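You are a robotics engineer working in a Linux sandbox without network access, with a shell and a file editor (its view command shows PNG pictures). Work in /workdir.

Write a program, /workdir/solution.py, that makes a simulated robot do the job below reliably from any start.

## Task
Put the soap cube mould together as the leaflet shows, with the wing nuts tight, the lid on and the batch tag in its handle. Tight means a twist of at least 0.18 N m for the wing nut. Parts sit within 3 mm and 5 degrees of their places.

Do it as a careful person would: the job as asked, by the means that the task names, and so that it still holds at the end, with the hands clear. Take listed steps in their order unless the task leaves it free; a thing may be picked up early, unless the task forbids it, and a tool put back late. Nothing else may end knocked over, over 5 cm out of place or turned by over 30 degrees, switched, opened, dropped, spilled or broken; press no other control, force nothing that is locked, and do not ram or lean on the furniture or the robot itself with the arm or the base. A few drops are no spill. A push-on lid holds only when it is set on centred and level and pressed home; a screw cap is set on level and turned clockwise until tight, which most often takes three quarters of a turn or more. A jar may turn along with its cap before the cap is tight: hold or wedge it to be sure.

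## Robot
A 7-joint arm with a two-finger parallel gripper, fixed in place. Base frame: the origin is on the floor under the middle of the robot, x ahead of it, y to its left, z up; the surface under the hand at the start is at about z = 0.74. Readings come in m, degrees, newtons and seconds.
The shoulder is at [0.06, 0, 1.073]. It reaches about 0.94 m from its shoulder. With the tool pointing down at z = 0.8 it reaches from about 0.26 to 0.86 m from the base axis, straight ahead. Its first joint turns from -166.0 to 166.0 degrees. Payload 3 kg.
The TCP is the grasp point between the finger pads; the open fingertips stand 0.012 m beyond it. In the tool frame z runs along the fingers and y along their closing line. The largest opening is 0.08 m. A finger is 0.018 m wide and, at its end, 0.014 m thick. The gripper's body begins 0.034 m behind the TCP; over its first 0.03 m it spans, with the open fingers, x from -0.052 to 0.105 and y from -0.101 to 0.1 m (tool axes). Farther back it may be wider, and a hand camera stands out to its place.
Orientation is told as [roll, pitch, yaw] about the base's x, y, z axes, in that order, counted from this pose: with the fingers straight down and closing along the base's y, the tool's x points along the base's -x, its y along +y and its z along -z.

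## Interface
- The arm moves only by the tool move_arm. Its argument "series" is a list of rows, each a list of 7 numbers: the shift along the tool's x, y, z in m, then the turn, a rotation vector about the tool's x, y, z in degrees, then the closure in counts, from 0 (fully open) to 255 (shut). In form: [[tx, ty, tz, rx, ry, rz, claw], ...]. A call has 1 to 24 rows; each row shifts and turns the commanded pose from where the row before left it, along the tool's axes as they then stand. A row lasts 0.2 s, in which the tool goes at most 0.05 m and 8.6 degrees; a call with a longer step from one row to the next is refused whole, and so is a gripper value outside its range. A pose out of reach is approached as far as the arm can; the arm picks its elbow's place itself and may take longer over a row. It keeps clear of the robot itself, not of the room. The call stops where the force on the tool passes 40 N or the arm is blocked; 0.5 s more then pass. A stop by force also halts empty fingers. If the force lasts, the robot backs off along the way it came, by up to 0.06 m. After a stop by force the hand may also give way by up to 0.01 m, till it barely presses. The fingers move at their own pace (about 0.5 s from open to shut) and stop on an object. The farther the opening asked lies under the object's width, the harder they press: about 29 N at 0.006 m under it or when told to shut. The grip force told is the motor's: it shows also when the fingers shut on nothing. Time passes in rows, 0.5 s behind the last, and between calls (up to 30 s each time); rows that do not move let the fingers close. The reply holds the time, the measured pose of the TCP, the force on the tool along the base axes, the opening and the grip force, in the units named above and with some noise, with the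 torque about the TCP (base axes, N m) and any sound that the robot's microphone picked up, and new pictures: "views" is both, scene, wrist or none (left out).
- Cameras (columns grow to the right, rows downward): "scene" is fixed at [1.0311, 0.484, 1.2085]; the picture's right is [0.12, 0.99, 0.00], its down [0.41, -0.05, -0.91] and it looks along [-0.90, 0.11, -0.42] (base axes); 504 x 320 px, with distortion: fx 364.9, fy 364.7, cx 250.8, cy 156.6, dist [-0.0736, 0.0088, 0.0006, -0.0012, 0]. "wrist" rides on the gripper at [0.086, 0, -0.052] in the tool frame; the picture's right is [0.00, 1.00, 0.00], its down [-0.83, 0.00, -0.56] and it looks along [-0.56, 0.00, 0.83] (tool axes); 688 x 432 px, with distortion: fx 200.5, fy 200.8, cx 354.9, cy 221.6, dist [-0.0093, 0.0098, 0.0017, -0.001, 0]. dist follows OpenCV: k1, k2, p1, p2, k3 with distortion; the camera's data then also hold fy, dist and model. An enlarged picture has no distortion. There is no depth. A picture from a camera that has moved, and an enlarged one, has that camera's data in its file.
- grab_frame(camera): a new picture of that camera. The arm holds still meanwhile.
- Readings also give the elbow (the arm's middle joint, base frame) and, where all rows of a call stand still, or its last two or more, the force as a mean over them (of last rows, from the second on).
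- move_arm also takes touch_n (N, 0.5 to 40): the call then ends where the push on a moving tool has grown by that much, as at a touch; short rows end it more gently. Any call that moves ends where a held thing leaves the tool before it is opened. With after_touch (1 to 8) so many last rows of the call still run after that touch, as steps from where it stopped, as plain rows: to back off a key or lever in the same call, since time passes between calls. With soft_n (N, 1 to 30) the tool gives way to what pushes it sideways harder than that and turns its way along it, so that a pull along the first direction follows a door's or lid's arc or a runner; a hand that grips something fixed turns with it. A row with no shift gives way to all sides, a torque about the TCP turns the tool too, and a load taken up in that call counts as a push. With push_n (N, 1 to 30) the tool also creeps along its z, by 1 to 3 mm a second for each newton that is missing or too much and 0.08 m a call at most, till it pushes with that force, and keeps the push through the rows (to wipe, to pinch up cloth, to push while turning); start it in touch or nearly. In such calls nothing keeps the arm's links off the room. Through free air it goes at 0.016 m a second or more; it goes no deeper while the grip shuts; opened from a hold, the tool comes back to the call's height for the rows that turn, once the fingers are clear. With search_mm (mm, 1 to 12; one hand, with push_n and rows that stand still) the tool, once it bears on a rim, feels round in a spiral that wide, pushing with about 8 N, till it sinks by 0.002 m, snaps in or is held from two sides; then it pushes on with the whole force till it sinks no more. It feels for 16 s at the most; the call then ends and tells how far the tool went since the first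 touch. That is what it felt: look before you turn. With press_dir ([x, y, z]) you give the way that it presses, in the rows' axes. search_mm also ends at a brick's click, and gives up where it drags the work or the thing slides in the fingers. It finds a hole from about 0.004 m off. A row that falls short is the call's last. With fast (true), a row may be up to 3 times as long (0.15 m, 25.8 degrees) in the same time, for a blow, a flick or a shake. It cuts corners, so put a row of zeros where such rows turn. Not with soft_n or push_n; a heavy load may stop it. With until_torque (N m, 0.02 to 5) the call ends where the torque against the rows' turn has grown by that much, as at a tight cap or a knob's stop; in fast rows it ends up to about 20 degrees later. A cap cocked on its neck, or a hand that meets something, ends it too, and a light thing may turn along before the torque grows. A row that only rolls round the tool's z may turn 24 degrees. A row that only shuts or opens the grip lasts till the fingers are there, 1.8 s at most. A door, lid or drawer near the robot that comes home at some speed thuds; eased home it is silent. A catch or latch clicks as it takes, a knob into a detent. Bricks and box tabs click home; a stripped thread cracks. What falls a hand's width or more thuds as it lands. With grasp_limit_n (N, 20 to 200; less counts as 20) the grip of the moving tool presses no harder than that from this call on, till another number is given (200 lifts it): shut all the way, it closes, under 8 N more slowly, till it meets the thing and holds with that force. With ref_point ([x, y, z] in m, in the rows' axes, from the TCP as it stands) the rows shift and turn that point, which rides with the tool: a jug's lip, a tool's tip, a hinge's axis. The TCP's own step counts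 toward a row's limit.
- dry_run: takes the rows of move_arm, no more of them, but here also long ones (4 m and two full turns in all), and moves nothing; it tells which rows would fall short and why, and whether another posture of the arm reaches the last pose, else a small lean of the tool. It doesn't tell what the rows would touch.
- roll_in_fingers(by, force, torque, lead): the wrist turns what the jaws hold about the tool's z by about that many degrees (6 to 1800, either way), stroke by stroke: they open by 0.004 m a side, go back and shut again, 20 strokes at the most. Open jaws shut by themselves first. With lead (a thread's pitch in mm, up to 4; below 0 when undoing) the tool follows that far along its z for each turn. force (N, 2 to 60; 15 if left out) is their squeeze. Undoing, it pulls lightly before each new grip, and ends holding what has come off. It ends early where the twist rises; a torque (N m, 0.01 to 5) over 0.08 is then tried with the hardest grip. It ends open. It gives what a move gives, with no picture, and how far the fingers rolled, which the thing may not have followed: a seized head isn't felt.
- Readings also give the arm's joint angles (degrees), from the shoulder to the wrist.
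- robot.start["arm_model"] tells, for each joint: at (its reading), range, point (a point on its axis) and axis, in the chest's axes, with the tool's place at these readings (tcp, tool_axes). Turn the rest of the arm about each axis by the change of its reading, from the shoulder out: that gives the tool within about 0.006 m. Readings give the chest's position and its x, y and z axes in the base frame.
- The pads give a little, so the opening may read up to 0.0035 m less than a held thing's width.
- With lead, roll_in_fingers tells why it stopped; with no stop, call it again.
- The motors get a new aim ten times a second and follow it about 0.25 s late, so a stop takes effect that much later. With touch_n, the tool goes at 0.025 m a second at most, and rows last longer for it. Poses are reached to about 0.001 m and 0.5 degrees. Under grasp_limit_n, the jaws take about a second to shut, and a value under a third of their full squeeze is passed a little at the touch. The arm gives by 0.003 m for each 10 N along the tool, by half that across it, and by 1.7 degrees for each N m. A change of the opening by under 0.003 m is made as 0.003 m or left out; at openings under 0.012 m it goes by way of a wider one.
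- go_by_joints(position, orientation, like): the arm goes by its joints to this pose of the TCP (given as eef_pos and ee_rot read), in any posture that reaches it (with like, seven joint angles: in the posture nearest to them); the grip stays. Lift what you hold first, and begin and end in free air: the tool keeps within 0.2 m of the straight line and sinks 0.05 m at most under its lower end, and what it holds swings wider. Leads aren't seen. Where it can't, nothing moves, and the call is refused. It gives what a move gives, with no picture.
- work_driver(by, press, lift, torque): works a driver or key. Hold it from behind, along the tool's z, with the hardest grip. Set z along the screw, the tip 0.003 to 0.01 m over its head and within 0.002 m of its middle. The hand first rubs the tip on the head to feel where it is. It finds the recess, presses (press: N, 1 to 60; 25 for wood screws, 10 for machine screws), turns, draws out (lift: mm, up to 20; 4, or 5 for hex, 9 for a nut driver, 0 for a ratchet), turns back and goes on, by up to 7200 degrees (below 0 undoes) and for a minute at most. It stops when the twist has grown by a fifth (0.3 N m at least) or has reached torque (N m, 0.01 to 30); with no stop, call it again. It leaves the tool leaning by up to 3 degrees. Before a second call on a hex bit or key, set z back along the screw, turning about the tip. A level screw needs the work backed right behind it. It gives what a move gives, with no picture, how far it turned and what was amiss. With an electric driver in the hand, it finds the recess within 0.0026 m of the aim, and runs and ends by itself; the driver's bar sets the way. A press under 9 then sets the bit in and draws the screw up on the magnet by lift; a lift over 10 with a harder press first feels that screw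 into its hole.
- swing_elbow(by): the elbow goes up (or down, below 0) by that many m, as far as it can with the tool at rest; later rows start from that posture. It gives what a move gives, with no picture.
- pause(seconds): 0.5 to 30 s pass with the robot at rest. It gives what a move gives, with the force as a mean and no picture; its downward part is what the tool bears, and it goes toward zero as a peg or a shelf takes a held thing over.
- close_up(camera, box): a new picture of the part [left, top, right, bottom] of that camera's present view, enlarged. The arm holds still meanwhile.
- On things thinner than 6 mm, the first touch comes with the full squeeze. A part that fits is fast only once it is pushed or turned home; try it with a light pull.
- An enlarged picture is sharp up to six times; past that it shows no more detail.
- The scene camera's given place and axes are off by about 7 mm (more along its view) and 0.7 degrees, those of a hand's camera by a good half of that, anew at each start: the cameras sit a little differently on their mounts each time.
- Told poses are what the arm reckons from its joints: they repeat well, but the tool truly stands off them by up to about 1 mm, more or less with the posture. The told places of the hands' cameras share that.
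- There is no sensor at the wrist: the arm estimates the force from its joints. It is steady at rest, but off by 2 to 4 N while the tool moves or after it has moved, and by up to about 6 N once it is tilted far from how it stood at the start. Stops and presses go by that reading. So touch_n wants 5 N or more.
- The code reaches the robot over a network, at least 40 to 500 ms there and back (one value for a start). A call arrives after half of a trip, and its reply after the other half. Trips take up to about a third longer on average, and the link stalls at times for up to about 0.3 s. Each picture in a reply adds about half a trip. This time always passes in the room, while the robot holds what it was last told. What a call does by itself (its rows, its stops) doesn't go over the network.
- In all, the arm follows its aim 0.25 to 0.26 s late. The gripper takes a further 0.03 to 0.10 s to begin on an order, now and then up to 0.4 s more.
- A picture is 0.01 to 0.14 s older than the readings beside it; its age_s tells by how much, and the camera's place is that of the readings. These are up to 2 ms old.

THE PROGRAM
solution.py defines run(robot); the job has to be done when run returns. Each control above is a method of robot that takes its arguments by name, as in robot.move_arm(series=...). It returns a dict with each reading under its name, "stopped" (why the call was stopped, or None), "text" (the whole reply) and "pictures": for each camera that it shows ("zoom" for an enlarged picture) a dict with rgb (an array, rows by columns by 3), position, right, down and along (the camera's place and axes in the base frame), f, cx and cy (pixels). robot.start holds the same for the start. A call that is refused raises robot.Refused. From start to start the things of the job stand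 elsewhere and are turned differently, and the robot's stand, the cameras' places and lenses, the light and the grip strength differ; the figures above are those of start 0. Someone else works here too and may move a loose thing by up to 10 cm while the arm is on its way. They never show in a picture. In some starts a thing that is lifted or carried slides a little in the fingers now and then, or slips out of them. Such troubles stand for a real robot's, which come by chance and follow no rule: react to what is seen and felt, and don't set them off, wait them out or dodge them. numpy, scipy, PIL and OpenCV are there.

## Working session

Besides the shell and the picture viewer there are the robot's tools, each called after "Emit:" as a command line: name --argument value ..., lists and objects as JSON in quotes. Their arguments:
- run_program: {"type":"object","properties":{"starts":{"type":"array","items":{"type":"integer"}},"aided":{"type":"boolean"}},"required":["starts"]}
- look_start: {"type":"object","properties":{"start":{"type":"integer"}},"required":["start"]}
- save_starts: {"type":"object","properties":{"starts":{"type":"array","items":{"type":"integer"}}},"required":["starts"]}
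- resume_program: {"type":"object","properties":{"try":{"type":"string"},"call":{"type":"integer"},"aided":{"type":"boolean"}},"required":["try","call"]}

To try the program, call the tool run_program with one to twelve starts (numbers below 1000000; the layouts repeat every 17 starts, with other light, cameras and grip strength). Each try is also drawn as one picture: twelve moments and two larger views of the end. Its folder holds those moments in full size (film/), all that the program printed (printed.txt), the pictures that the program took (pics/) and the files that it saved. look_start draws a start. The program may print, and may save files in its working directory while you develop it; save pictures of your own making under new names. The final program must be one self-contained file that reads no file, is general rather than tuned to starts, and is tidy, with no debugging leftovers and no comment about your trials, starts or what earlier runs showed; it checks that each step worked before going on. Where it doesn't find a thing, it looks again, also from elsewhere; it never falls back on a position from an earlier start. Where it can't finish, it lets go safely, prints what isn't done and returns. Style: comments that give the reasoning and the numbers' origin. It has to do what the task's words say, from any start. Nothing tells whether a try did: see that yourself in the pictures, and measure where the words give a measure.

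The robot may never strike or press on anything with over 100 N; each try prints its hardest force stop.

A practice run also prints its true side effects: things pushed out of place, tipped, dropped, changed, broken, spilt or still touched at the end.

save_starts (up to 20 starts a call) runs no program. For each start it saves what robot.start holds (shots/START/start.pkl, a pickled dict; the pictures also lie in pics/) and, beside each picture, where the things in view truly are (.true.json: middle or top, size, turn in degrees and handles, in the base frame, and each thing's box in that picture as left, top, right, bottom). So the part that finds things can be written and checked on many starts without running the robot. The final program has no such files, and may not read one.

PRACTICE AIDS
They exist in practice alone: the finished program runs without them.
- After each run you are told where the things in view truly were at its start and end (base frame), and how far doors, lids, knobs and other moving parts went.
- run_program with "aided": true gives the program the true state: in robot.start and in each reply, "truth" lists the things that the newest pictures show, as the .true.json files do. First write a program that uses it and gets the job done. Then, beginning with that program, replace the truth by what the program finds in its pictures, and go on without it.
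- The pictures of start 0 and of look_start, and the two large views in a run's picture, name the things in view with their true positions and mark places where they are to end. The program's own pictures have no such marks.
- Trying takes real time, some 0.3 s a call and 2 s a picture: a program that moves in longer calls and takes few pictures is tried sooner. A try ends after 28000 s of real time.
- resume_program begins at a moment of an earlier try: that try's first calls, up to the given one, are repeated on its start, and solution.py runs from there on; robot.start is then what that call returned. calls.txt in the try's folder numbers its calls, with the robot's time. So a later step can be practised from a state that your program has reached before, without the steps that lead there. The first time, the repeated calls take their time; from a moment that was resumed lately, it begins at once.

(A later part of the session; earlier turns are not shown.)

View /workdir/m1.png

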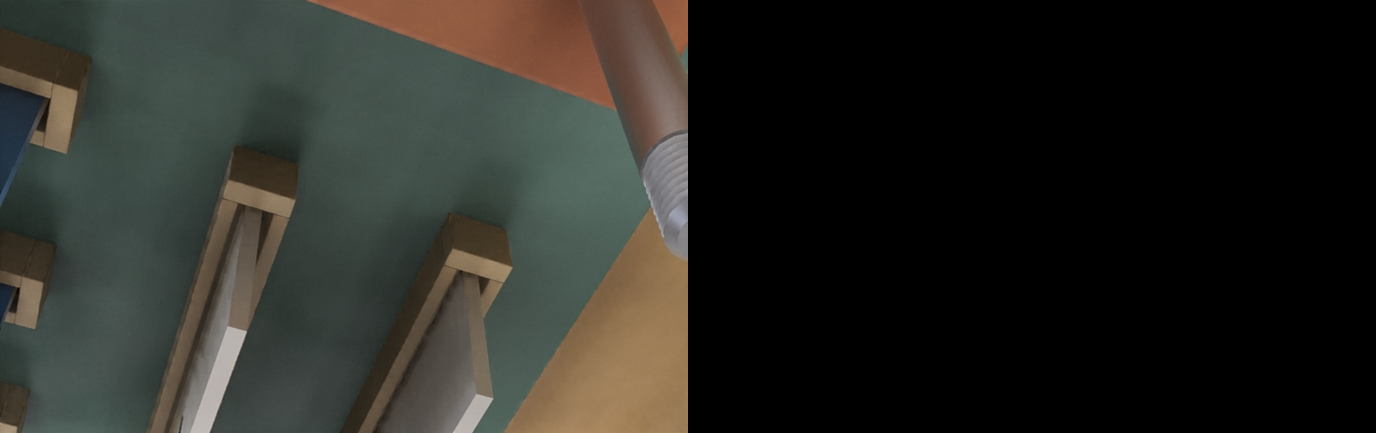

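```bash
cd /workdir && ls -la . src dev runs && cat src/a_head.py src/b_shapes.py
```

```text
.:
total 6644
drwxr-xr-x  8 agent agent    4096 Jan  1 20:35 .
drwxr-xr-x 22 root  root     4096 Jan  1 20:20 ..
drwxr-xr-x  2 agent agent    4096 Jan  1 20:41 dev
-rw-r--r--  1 agent agent  304489 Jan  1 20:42 m1.png
-rw-r--r--  1 agent agent 2912879 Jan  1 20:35 m2.png
-rw-r--r--  1 agent agent 1011577 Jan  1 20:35 m3.png
-rw-r--r--  1 agent agent 2470974 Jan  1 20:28 m4.png
-rw-r--r--  1 agent agent     519 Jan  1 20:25 mont.py
drwxr-xr-x  2 agent agent    4096 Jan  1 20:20 pics
drwxr-xr-x 10 agent agent    4096 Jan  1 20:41 runs
drwxr-xr-x 19 agent agent    4096 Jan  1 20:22 shots
-rw-r--r--  1 agent agent   30408 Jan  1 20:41 solution.py
drwxr-xr-x  2 agent agent    4096 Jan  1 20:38 src
drwxr-xr-x  3 agent agent    4096 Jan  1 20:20 start0
-rw-r--r--  1 agent agent   16819 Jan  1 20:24 truth_list.txt

dev:
total 72
drwxr-xr-x 2 agent agent 4096 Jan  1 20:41 .
drwxr-xr-x 8 agent agent 4096 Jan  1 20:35 ..
-rw-r--r-- 1 agent agent  502 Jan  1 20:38 build.py
-rw-r--r-- 1 agent agent 5125 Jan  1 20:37 dims.py
-rw-r--r-- 1 agent agent 2105 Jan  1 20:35 dv.py
-rw-r--r-- 1 agent agent 2152 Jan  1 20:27 lib0.py
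-rw-r--r-- 1 agent agent  176 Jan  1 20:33 m0.npy
-rw-r--r-- 1 agent agent 2368 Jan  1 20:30 meas.py
-rw-r--r-- 1 agent agent  930 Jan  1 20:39 reach.py
-rw-r--r-- 1 agent agent 1045 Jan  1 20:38 rec.py
-rw-r--r-- 1 agent agent  745 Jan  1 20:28 show.py
-rw-r--r-- 1 agent agent 1330 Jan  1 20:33 t1.py
-rw-r--r-- 1 agent agent 1410 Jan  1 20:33 t2.py
-rw-r--r-- 1 agent agent  876 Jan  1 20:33 t3.py
-rw-r--r-- 1 agent agent 1099 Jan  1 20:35 t4.py
-rw-r--r-- 1 agent agent  763 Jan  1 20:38 x_survey.py
-rw-r--r-- 1 agent agent 1538 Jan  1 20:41 x_t.py

runs:
total 40
drwxr-xr-x 10 agent agent 4096 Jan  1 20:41 .
drwxr-xr-x  8 agent agent 4096 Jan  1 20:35 ..
drwxr-xr-x  3 agent agent 4096 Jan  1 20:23 002_start1
drwxr-xr-x  4 agent agent 4096 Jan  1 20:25 003_start11
drwxr-xr-x  4 agent agent 4096 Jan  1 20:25 004_start11
drwxr-xr-x  4 agent agent 4096 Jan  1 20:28 005_start0
drwxr-xr-x  4 agent agent 4096 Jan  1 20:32 006_start0
drwxr-xr-x  4 agent agent 4096 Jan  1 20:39 007_start16
drwxr-xr-x  4 agent agent 4096 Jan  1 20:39 007_start9
drwxr-xr-x  4 agent agent 4096 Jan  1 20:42 008_start14

src:
total 44
drwxr-xr-x 2 agent agent  4096 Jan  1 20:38 .
drwxr-xr-x 8 agent agent  4096 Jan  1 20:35 ..
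-rw-r--r-- 1 agent agent  2361 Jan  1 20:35 a_head.py
-rw-r--r-- 1 agent agent  9440 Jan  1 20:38 b_shapes.py
-rw-r--r-- 1 agent agent 10388 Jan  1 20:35 c_vision.py
-rw-r--r-- 1 agent agent  5635 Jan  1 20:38 d_arm.py
"""Puts the soap cube mould together in the order of its leaflet.

The fits between the parts are about half a millimetre, finer than the cameras' told places and the
arm's told pose. So every part is described by its edges (sizes measured on the kit), the hand camera
is calibrated on the mould's base, and before each insertion the held part and its seat are measured
in the same picture, where those errors cancel.

Lengths are in m and angles in degrees, except in the parts' drawings, which are in mm.
A pose is a 4 x 4 matrix in the robot's base frame.
"""
import itertools

import cv2
import numpy as np
from scipy import ndimage
from scipy.optimize import least_squares
from scipy.spatial import ConvexHull
from scipy.spatial.transform import Rotation

MM = 0.001


# ---------------------------------------------------------------------------------------- poses

def pose(position=(0, 0, 0), rotation=None):
    matrix = np.eye(4)
    matrix[:3, 3] = position
    if rotation is not None:
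        matrix[:3, :3] = rotation
    return matrix


def shift(x=0.0, y=0.0, z=0.0):
    return pose((x, y, z))


def turn(axis, degrees):
    return pose(rotation=Rotation.from_euler(axis, degrees, degrees=True).as_matrix())


def inv(matrix):
    return np.linalg.inv(matrix)


def from_step(step):
    """The pose of a step: three shifts and a rotation vector in degrees."""
    return pose(step[:3], Rotation.from_rotvec(step[3:], degrees=True).as_matrix())


def to_step(matrix):
    return np.r_[matrix[:3, 3], Rotation.from_matrix(matrix[:3, :3]).as_rotvec(degrees=True)]


def apply(matrix, points):
    return np.asarray(points) @ matrix[:3, :3].T + matrix[:3, 3]


def unit(vectors):
    return vectors / (np.linalg.norm(vectors, axis=-1, keepdims=True) + 1e-12)


def wrap(degrees, period=360):
    return (degrees + period / 2) % period - period / 2


def heading(vector):
    return np.degrees(np.arctan2(vector[1], vector[0]))


def yaw_of(matrix):
    return heading(matrix[:3, 0])


def tilt_of(matrix):
    return np.degrees(np.arccos(np.clip(matrix[2, 2], -1, 1)))


def standing(position, yaw):
    return pose(position) @ turn('z', yaw)


def raised(matrix, height):
    return shift(z=height) @ matrix


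def distance(a, b):
    return np.linalg.norm(a[:3, 3] - b[:3, 3])


DOWN = turn('y', 180)  # the tool's axes at roll = pitch = yaw = 0


# ------------------------------------------------------------------------------ the parts' drawings

class Shape:
    """A thing as a camera sees it: pieces of edge, round rods, and convex solids that hide edges.

    It is drawn in mm, with the origin in the middle of its foot, x along it and z up.
    """
    FACES = 12  # every solid is padded to this many faces, so that all are tested in one array

    def __init__(self, name, size, piece=7.0):
        self.name, self.size, self.piece = name, np.array(size) * MM, piece
        self.points, self.reaches = np.zeros((0, 3)), np.zeros((0, 3))
        self.solids, self.rods = np.zeros((0, self.FACES, 4)), []

    def line(self, a, b):
        a, b = np.array(a, float), np.array(b, float)
        count = max(1, round(np.linalg.norm(b - a) / self.piece))
        along = (np.arange(count)[:, None] + 0.5) / count
        self._add(a + along * (b - a), np.tile(0.3 * (b - a) / count, (count, 1)))

    def loop(self, corners):
        for a, b in zip(corners, [*corners[1:], corners[0]]):
            self.line(a, b)

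    def rectangle(self, half_x, half_y, z, y=0.0):
        self.loop([(i * half_x, y + j * half_y, z) for i, j in ((1, 1), (-1, 1), (-1, -1), (1, -1))])

    def ring(self, centre, radius, count=12):
        angle = (np.arange(count) + 0.5) * 2 * np.pi / count
        spoke = radius * np.c_[np.cos(angle), np.sin(angle), 0 * angle]
        self._add(centre + spoke, 0.12 * np.cross((0, 0, 1), spoke))

    def solid(self, corners):
        # 0.15 mm undersize, so that a solid doesn't hide its own visible edges.
        faces = np.unique(ConvexHull(np.array(corners, float)).equations.round(5), axis=0)
        faces[:, 3] = (faces[:, 3] + 0.15) * MM
        self.solids = np.concatenate([self.solids, [np.resize(faces, (self.FACES, 4))]])

    def block(self, xs, ys, zs):
        self.solid(list(itertools.product(xs, ys, zs)))

    def box(self, half_x, half_y, low, high):
        self.block((-half_x, half_x), (-half_y, half_y), (low, high))
        for z in (low, high):
            self.rectangle(half_x, half_y, z)
        for x, y in itertools.product((-half_x, half_x), (-half_y, half_y)):
            self.line((x, y, low), (x, y, high))

    def rod(self, x, y, heights, radii):
        """An upright cylinder or cone: where its outline lies depends on the camera."""
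        angles = np.arange(10) * np.pi / 5
        self.solid([(x + r * np.cos(a), y + r * np.sin(a), z) for z, r in zip(heights, radii) for a in angles])
        count = max(2, round((heights[1] - heights[0]) / self.piece))
        for part in (np.arange(count) + 0.5) / count:
            z, radius = (np.interp(part, (0, 1), ends) for ends in (heights, radii))
            self.rods.append(np.array([x, y, z, radius, 0.3 * (heights[1] - heights[0]) / count]) * MM)

    def _add(self, points, reaches):
        self.points = np.r_[self.points, points * MM]
        self.reaches = np.r_[self.reaches, reaches * MM]

    def edges(self, eye):
        """The middles and half lengths of all pieces of edge, for a camera at `eye` (shape's frame)."""
        if not self.rods:
            return self.points, self.reaches
        rods = np.array(self.rods)
        side = unit(np.cross((0, 0, 1), eye - rods[:, :3])) * rods[:, 3:4]
        up = rods[:, 4:] * (0, 0, 1)
        return np.r_[self.points, rods[:, :3] + side, rods[:, :3] - side], np.r_[self.reaches, up, up]

    def corners(self):
        x, y, z = self.size
        return np.array(list(itertools.product((-x / 2, x / 2), (-y / 2, y / 2), (0, z))))


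CROSS_X = (-61.1, -20.4, 20.4, 61.1)  # where the short dividers stand: five cells along the mould
CROSS_Y = (-20.5, 20.5)               # where the long dividers stand: three cells across it
STUD_X, STUD_Y, STUD_TOP = 124.7, 70.0, 68.5
END_GROOVE_X = 106.2                  # the middle of the grooves that take the short walls
WALL_HEIGHT, BAR_HEIGHT, BASE_HEIGHT = 50.0, 10.0, 20.0
RIB_HEIGHT, LID_HEIGHT, SLOT_DEPTH = 6.0, 36.0, 16.0
HUB_HEIGHT = 10.1


def slot(x):
    """A divider's slot: 4 mm wide, with a 6.6 mm mouth. (mouth, side, side, mouth) along x."""
    return x - 3.3, x - 2, x + 2, x + 3.3


def teeth(half, cuts):
    """What is left between the cuts, each as (mouth, side, side, mouth) along x."""
    return np.r_[-half, -half, np.ravel(cuts), half, half].reshape(-1, 4)[:, [1, 0, 3, 2]]


def draw_wall(name, length, thickness, cuts, depth):
    """A wall with upright grooves in its -y face."""
    shape = Shape(name, (length, thickness, WALL_HEIGHT))
    half, back, top = length / 2, thickness / 2, WALL_HEIGHT
    floor = depth - back
    shape.block((-half, half), (floor, back), (0, top))
    outline = [(half, back, top), (-half, back, top)]
    for mouth_0, side_0, side_1, mouth_1 in teeth(half, cuts):
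        shape.block((mouth_0, mouth_1), (-back, floor + 1), (0, top))
        outline += [(mouth_0, floor, top), (mouth_0, -back, top), (mouth_1, -back, top), (mouth_1, floor, top)]
        shape.line((side_0, -back, 0), (side_1, -back, 0))
        for x in (side_0, side_1):
            shape.line((x, -back, 0), (x, -back, top - 4))
    shape.loop(outline)
    shape.line((-half, back, 0), (half, back, 0))
    for x in (-half, half):
        shape.line((x, back, 0), (x, back, top))
        shape.line((x, back, 0), (x, -back, 0))
    return shape


def draw_long_wall():
    wide = (98.3, 99.6, 112.75, 112.75)  # only its inner side has a lead-in
    shape = draw_wall('long wall', 276, 20, [[-x for x in wide[::-1]], *map(slot, CROSS_X), wide], 6.0)
    for x in (-STUD_X, STUD_X):
        shape.ring((x, 0, WALL_HEIGHT), 4.6)
    return shape


def draw_divider(name, length, crossings, slots_up):
    """A 3 mm plate, 44 mm high, slotted to half its height."""
    shape = Shape(name, (length, 3, 44))
    half = length / 2
    spine, rim = (0, 44) if slots_up else (44, 0)
    throat = rim + (-3 if slots_up else 3)
    shape.block((-half, half), (-1.5, 1.5), (spine, 22))
    outline = [(half, spine), (-half, spine)]
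    for mouth_0, side_0, side_1, mouth_1 in teeth(half, [slot(x) for x in crossings]):
        shape.block((mouth_0, mouth_1), (-1.5, 1.5), (spine, rim))
        outline += [(side_0, 22), (side_0, throat), (mouth_0, rim), (mouth_1, rim), (side_1, throat), (side_1, 22)]
    for y in (-1.5, 1.5):
        shape.loop([(x, y, z) for x, z in outline])
    for x, z in outline:
        if z == 44:
            shape.line((x, -1.5, z), (x, 1.5, z))
    return shape


def draw_plain(name, size, piece=7.0):
    shape = Shape(name, size, piece)
    shape.box(size[0] / 2, size[1] / 2, 0, size[2])
    return shape


def draw_bar():
    shape = draw_plain('clamp bar', (172, 35.8, BAR_HEIGHT))
    for x in (-STUD_Y, STUD_Y):
        shape.ring((x, 0, BAR_HEIGHT), 4.8)
    return shape


def draw_base():
    """Unlike the others it has its origin in its top face, on which the mould is built."""
    shape = Shape('base', (290, 180, STUD_TOP))
    shape.box(144.8, 89.8, -16.5, 0)
    shape.rectangle(100.15, 60.15, 0.7)  # the white liner
    for x, y in itertools.product((-STUD_X, STUD_X), (-STUD_Y, STUD_Y)):
        shape.rod(x, y, (0, STUD_TOP - 1), (4, 4))
        shape.ring((x, y, STUD_TOP), 3, 8)
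    return shape


def draw_lid():
    """The pane is clear: it hides nothing, and the ribs under it show."""
    shape = Shape('lid', (209, 160, LID_HEIGHT))
    for z in (RIB_HEIGHT, RIB_HEIGHT + 4):
        shape.rectangle(104.5, 79.9, z)
    for y in (-53.4, 53.4):
        shape.rectangle(98.2, 4.9, RIB_HEIGHT, y)
    shape.box(46, 9.5, RIB_HEIGHT + 4, LID_HEIGHT)
    shape.rectangle(38, 2.65, LID_HEIGHT)
    return shape


def draw_nut():
    shape = Shape('wing nut', (33, 17, 19), piece=3.0)
    shape.rod(0, 0, (0, HUB_HEIGHT), (8.3, 7.5))
    for z, radius in ((0, 8.3), (HUB_HEIGHT, 7.5)):
        shape.ring((0, 0, z), radius, 16)
        shape.ring((0, 0, z), 4.25)
    wing = ((6.7, HUB_HEIGHT), (10.6, 19.0), (14.4, 19.0), (16.5, 14.4), (13.8, 6.2), (8.0, 3.2))
    for side in (-1, 1):
        shape.solid([(side * x, y, z) for x, z in wing for y in (-1.7, 1.7)])
        for (x0, z0), (x1, z1) in zip(wing, wing[1:]):
            shape.line((side * x1, -1.7, z1), (side * x1, 1.7, z1))
            for y in (-1.7, 1.7):
                shape.line((side * x0, y, z0), (side * x1, y, z1))
    return shape


BASE = draw_base()
LONG_WALL = draw_long_wall()
SHORT_WALL = draw_wall('short wall', 129.7, 11.7, [slot(y) for y in CROSS_Y], 4.5)
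LONG_DIVIDER = draw_divider('long divider', 207, CROSS_X, slots_up=True)
SHORT_DIVIDER = draw_divider('short divider', 130, CROSS_Y, slots_up=False)
BAR = draw_bar()
LID = draw_lid()
TAG = draw_plain('batch tag', (74, 2.2, 50), piece=5.0)
NUT = draw_nut()


def solids_at(shape, place):
    """The shape's solids as faces (a, b, c, d) in the base frame; inside is where all are negative."""
    return shape.solids @ inv(place)


def hand_solids(tool, opening):
    """The fingers and the hand's body, a little oversize: they hide what lies behind them."""
    shape = Shape('hand', (0, 0, 0))
    inner = opening / MM / 2 - 0.7
    for side in (-1, 1):
        shape.block((-10, 10), (side * inner, side * (inner + 17)), (-8, 13.5))
        shape.solid([(x, side * (inner + y), z) for x in (-12, 12) for y, z in ((7, -6), (18, -6), (29, -32), (7, -32))])
    shape.block((-32, 32), (-105, 105), (-100, -29))
    return solids_at(shape, tool)
```

```bash
cd /workdir && cat src/c_vision.py src/d_arm.py
```

```text
# --------------------------------------------------------------------------- pictures and edge fits

def told_camera(picture):
    axes = np.array([picture['right'], picture['down'], picture['along']]).T
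    return pose(picture['position'], Rotation.from_matrix(axes).as_matrix())


class View:
    """A picture with its camera's pose; for the hand camera also the tool's pose and the hand's bulk."""

    def __init__(self, picture, camera, tool=None, opening=0.0):
        self.rgb = np.asarray(picture['rgb'], np.float32)
        self.focal = np.array([picture['f'], picture.get('fy', picture['f'])])
        self.centre = np.array([picture['cx'], picture['cy']])
        self.dist = picture.get('dist')
        self.extent = np.array(self.rgb.shape[1::-1])
        self.camera, self.tool, self.opening = camera, tool, opening
        self.hand = np.zeros((0, Shape.FACES, 4)) if tool is None else hand_solids(tool, opening)

    @property
    def eye(self):
        return self.camera[:3, 3]

    def project(self, points):
        local = (np.asarray(points) - self.eye) @ self.camera[:3, :3]
        # What lies behind the camera is thrown far out of the picture.
        xy = np.where(local[..., 2:] > 0.005, local[..., :2] / np.maximum(local[..., 2:], 0.005), 9.0)
        if self.dist is not None:
            k1, k2, p1, p2 = self.dist[:4]
            x, y = xy[..., 0], xy[..., 1]
            r = np.minimum(x * x + y * y, 2.0 * np.sum((self.extent / 2 / self.focal) ** 2))
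            gain = 1 + k1 * r + k2 * r * r
            xy = np.stack([x * gain + 2 * p1 * x * y + p2 * (r + 2 * x * x),
                           y * gain + 2 * p2 * x * y + p1 * (r + 2 * y * y)], -1)
        return xy * self.focal + self.centre

    def inside(self, pixels, margin=2):
        return np.all((pixels > margin) & (pixels < self.extent - 1 - margin), axis=-1)

    def sample(self, pixels):
        """Colours at a two-dimensional array of pixels."""
        return cv2.remap(self.rgb, pixels.astype(np.float32), None, cv2.INTER_LINEAR, borderMode=cv2.BORDER_REPLICATE)

    def hidden(self, points, solids):
        """Which points have one of the solids between them and the camera."""
        if not len(solids):
            return np.zeros(len(points), bool)
        start = (solids[..., :3] @ self.eye + solids[..., 3]).astype(np.float32)
        rate = ((points - self.eye) @ solids[..., :3].reshape(-1, 3).T).astype(np.float32).reshape(-1, *start.shape)
        crossing = -start / np.where(np.abs(rate) < 1e-9, np.float32(1e-9), rate)
        enter = np.where(rate <= -1e-9, crossing, 0).max(axis=2)
        leave = np.where(rate > -1e-9, crossing, 1).min(axis=2)
        return (np.maximum(enter, 0) < np.minimum(leave, 1)).any(axis=1)


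class Edges:
    """The visible edge pieces of some things in one view, and the colour steps found across each."""
    STEP = 0.5      # px between the samples of a profile
    FAINT = 0.012   # colour change per px, as a part of the brightness, that is just told from grain

    def __init__(self, view, things, others, reach):
        self.view = view
        points, reaches = [], []
        for shape, place in things:
            middles, halves = shape.edges(apply(inv(place), view.eye))
            points.append(apply(place, middles))
            reaches.append(halves @ place[:3, :3].T)
        points, reaches = np.concatenate(points), np.concatenate(reaches)
        pixels = view.project(points)
        along = view.project(points + reaches) - pixels
        keep = view.inside(pixels, 4) & (np.linalg.norm(along, axis=1) > 0.25)
        solids = np.concatenate([view.hand, *(solids_at(*thing) for thing in [*things, *others])])
        keep[keep] = ~view.hidden(points[keep], solids)
        self.points, self.pixels, along = points[keep], pixels[keep], along[keep]
        self.normals = unit(along[:, ::-1] * (1, -1))
        self.pixel_size = np.linalg.norm(self.points - view.eye, axis=1) / view.focal[0]
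        if keep.any():
            self._find_steps(along, min(60, 3 + reach / self.pixel_size.min()))

    def _find_steps(self, along, span):
        count = int(span / self.STEP) + 4
        self.offsets = np.arange(-count, count + 1) * self.STEP
        across = self.pixels[:, None] + self.offsets[:, None] * self.normals[:, None]
        profile = np.mean([self.view.sample(across + part * along[:, None]) for part in np.linspace(-1, 1, 5)], axis=0)
        slope = np.linalg.norm(ndimage.gaussian_filter1d(profile, 1.4, axis=1, order=1), axis=2) / self.STEP
        contrast = slope / (np.linalg.norm(profile, axis=2) + 40)
        before, after = np.roll(slope, 1, axis=1), np.roll(slope, -1, axis=1)
        peak = (slope > before) & (slope >= after) & (contrast > 0.5 * self.FAINT) & self.view.inside(across)
        peak[:, [0, -1]] = False
        # A parabola through three samples places each step to about a twentieth of a pixel.
        self.steps = self.offsets + 0.5 * self.STEP * (before - after) / np.minimum(before - 2 * slope + after, -1e-6)
        self.strength = np.where(peak, contrast ** 2 / (contrast ** 2 + (2 * self.FAINT) ** 2), 0)

    def jacobian(self, pivot):
        """How many px each piece moves across itself for a step (m, degrees) made in the pivot's frame."""
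        local = apply(inv(pivot), self.points)
        moves = [np.tile(axis, (len(local), 1)) for axis in np.eye(3)]
        moves += [np.cross(axis, local) * np.pi / 180 for axis in np.eye(3)]
        tiny = 1e-5
        return np.stack([np.sum((self.view.project(self.points + tiny * move @ pivot[:3, :3].T) - self.pixels)
                                * self.normals, axis=1) / tiny for move in moves], axis=1)

    def votes(self, moved, blur):
        """For each row of expected moves (px), the sum of the strengths found there."""
        width = max(0.7, blur / np.median(self.pixel_size)) / self.STEP
        table = self.strength.copy()
        for k in range(1, int(2.5 * width) + 1):
            weight = np.exp(-0.5 * (k / width) ** 2)
            table[:, k:] = np.maximum(table[:, k:], weight * self.strength[:, :-k])
            table[:, :-k] = np.maximum(table[:, :-k], weight * self.strength[:, k:])
        index = np.clip(np.rint((moved - self.offsets[0]) / self.STEP).astype(np.int32), 0, len(self.offsets) - 1)
        return table[np.arange(len(table)), index].sum(axis=-1)

    def match(self, moved, width):
        """The best step near each expected move: its distance from there (px) and its weight."""
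        gaps = self.steps - moved[:, None]
        weights = self.strength * np.exp(-0.5 * np.minimum(gaps / np.reshape(width, (-1, 1)), 20) ** 2)
        rows, best = np.arange(len(moved)), weights.argmax(axis=1)
        return np.where(weights[rows, best] > 0, gaps[rows, best], 0), weights[rows, best]


class Fit:
    """Moves things, as one rigid body, until their edges lie on the colour steps in the views.

    `spread` is how far (m, degrees, along and about the pivot's axes) they may be expected to be off;
    a zero holds that freedom. `search` is how far to try every pose first, which keeps a row of like
    edges from catching the fit. `others` only hide edges.
    `motion` is the result, `support` the part of the visible edges that was found (0 to 1), and
    `doubt` the standard error that is left in each freedom.
    """

    def __init__(self, things, views, spread, search=None, others=(), pivot=None):
        self.things, self.views, self.others = things, views, others
        self.pivot = things[0][1] if pivot is None else pivot
        self.spread = np.maximum(spread, 1e-7)
        self.step, self.doubt = np.zeros(6), self.spread
        self.support, self.count = 0.0, 0
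        if search is not None:
            self._search(np.array(search, float))
        for slack in (0.8 * MM, 0.25 * MM):
            self._settle(slack)
        self.place = self.motion @ things[0][1]

    @property
    def motion(self):
        return self.pivot @ from_step(self.step) @ inv(self.pivot)

    def _edges(self, reach):
        moved = [(shape, self.motion @ place) for shape, place in self.things]
        found = [Edges(view, moved, self.others, reach) for view in self.views]
        return [(edges, edges.jacobian(self.motion @ self.pivot)) for edges in found if len(edges.points)]

    def _search(self, search):
        arm = max(np.linalg.norm(shape.size[:2]) / 2 for shape, _ in self.things) * np.pi / 180
        lengths = search * (1, 1, 1, arm, arm, arm)
        found = self._edges(np.linalg.norm(lengths))
        # A grid of some 6000 poses, evenly spaced in what they move the edges by.
        pitch = max(0.3 * MM, (np.prod(2 * lengths[lengths > 0]) / 6000) ** (1 / np.count_nonzero(lengths)))
        axes = [np.linspace(-s, s, 2 * int(np.ceil(length / pitch)) + 1) for s, length in zip(search, lengths)]
        grid = np.stack(np.meshgrid(*axes), -1).reshape(-1, 6).astype(np.float32)
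        if found:
            votes = sum(edges.votes(grid @ jacobian.T.astype(np.float32), 0.6 * pitch) for edges, jacobian in found)
            self.step = grid[np.argmax(votes - 0.5 * np.sum((grid / self.spread) ** 2, axis=1))].astype(float)

    def _settle(self, slack):
        found = self._edges(3 * slack)
        if not found:
            return
        change, prior = np.zeros(6), np.diag(self.spread ** -2.0)
        for narrowing in (1.5, 1.0, 1.0, 0.8, 0.7, 0.7):
            normal, pull = prior.copy(), -prior @ (self.step + change)
            for edges, jacobian in found:
                gaps, weights = edges.match(jacobian @ change, narrowing * np.hypot(0.8, slack / edges.pixel_size))
                # A step is placed to 0.4 px and drawn to 0.1 mm; neighbours share their errors, hence the 4.
                weights = weights / (4 * (0.4 ** 2 + (0.1 * MM / edges.pixel_size) ** 2))
                normal += (jacobian.T * weights) @ jacobian
                pull += (jacobian.T * weights) @ gaps
            change += np.linalg.solve(normal, pull)
        self.step = to_step(from_step(self.step) @ from_step(change))
        self.doubt = np.sqrt(np.diag(np.linalg.inv(normal)))
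        weights = np.concatenate([edges.match(jacobian @ change, np.hypot(1.0, 0.4 * MM / edges.pixel_size))[1]
                                  for edges, jacobian in found])
        self.support, self.count = weights.mean(), len(weights)


# ---------------------------------------------------------------------------------------- the arm

class Trouble(Exception):
    """A step that didn't work."""


def tool_pose(position, yaw):
    """The tool pointing straight down; its hand camera then looks along `yaw`."""
    return standing(position, yaw) @ DOWN


def tool_yaw(tool):
    return yaw_of(tool @ DOWN)


class Arm:
    """Motion in the base frame, and the cameras' pictures as views."""
    ROW_SHIFT, ROW_TURN = 0.045, 8.0  # a little under what a row may do
    WIDEST = 0.08

    def __init__(self, robot):
        self.robot, self.claw = robot, 0
        self._read(robot.start)
        self.aim = self.tool  # the commanded pose, from which the rows count
        model = robot.start['arm_model']
        self.shoulder = np.array(robot.start['chest position']) + model['point'][0]
        self.wrist_range = model['range'][6]
        self.lens = robot.start['pictures']['wrist']
        self.told_mount = inv(self.tool) @ told_camera(self.lens)
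        self.mount = self.told_mount  # the hand camera in the tool's frame; calibrated later

    def _read(self, reply):
        self.tool = pose(reply['eef_pos'], Rotation.from_euler('xyz', reply['ee_rot'], degrees=True).as_matrix()) @ DOWN
        self.force, self.torque = np.array(reply['wrist_force']), np.array(reply['wrist_torque'])
        self.opening, self.joints = reply['gripper_width'], np.array(reply['joint angles'])
        self.reply = reply
        if reply['stopped']:
            self.aim = self.tool
        return reply['stopped']

    def call(self, control, **arguments):
        try:
            return getattr(self.robot, control)(**arguments)
        except self.robot.Refused as refusal:
            raise Trouble(f'{control} was refused: {refusal}') from None

    # Motion

    def wrist_angle(self, tool):
        """The last joint's angle with the elbow straight up, within the turn that centres on its range."""
        middle = np.mean(self.wrist_range)
        return middle + wrap(heading(tool[:3, 3] - self.shoulder) - tool_yaw(tool) - middle)

    def wrist_room(self, tool):
        """Degrees that the last joint has left to its nearer stop."""
        angle = self.wrist_angle(tool)
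        return min(angle - self.wrist_range[0], self.wrist_range[1] - angle)

    def fly(self, target):
        """A move through free air, by the joints; it always ends with the elbow up."""
        like = [heading(target[:3, 3] - self.shoulder), 25, 0, 105, 0, 50, self.wrist_angle(target)]
        orientation = Rotation.from_matrix((target @ DOWN)[:3, :3]).as_euler('xyz', degrees=True)
        reply = self.call('go_by_joints', position=target[:3, 3].tolist(), orientation=orientation.tolist(),
                          like=[float(angle) for angle in like])
        self.aim = target
        return self._read(reply)

    def rows(self, steps, **options):
        """Runs steps that count in the tool's own frame. Returns why the arm stopped, if it did."""
        for first in range(0, len(steps), 24):
            batch = steps[first:first + 24]
            reply = self.call('move_arm', series=[[*map(float, step), self.claw] for step in batch], **options)
            for step in batch:
                self.aim = self.aim @ from_step(step)
            if self._read(reply):
                return reply['stopped']
        return None

    def move(self, target, speed=0.15, rest=0, **options):
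        """A straight move. Rows of rest at its end let the arm settle from 0.7 mm to 0.3 mm."""
        whole = to_step(inv(self.aim) @ target)
        count = int(max(1, np.ceil(np.linalg.norm(whole[:3]) / min(self.ROW_SHIFT, 0.2 * speed)),
                        np.ceil(np.linalg.norm(whole[3:]) / self.ROW_TURN)))
        path = [from_step(whole * k / count) for k in range(count + 1)]
        steps = [to_step(inv(a) @ b) for a, b in zip(path, path[1:])]
        return self.rows(steps + [np.zeros(6)] * rest, **options)

    def jaws(self, opening, **options):
        self.claw = int(np.clip(round(255 * (1 - opening / self.WIDEST)), 0, 255))
        self.rows([np.zeros(6)], **options)

    # Pictures

    def view_of(self, picture):
        tool = told_camera(picture) @ inv(self.told_mount)
        return View(picture, tool @ self.mount, tool, self.opening)

    def look(self, points=None, most=6.0):
        """A picture of the hand camera, enlarged as far as it still shows these points."""
        if points is None:
            return self.view_of(self.call('grab_frame', camera='wrist')['pictures']['wrist'])
        whole = View(self.lens, self.tool @ self.mount)
        pixels = np.clip(whole.project(points), 0, whole.extent)
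        low, high = pixels.min(axis=0), pixels.max(axis=0)
        half = whole.extent / 2 * np.clip(np.max((high - low + 12) / whole.extent), 1 / most, 1)
        middle = np.clip((low + high) / 2, half, whole.extent - half)
        box = np.r_[middle - half, middle + half].tolist()
        return self.view_of(self.call('close_up', camera='wrist', box=box)['pictures']['zoom'])

    def look_from_room(self):
        picture = self.call('grab_frame', camera='scene')['pictures']['scene']
        return View(picture, told_camera(picture))

    def viewpoint(self, point, yaw, away, lean=0.0, slant=20.0):
        """The tool's pose from which the hand camera sees a point `slant` degrees ahead of straight down."""
        tool = turn('z', yaw) @ turn('y', lean) @ DOWN
        sight = (turn('z', yaw) @ turn('y', -slant))[:3, :3] @ (0, 0, -away)
        return shift(*(point - sight - tool[:3, :3] @ self.mount[:3, 3])) @ tool
```

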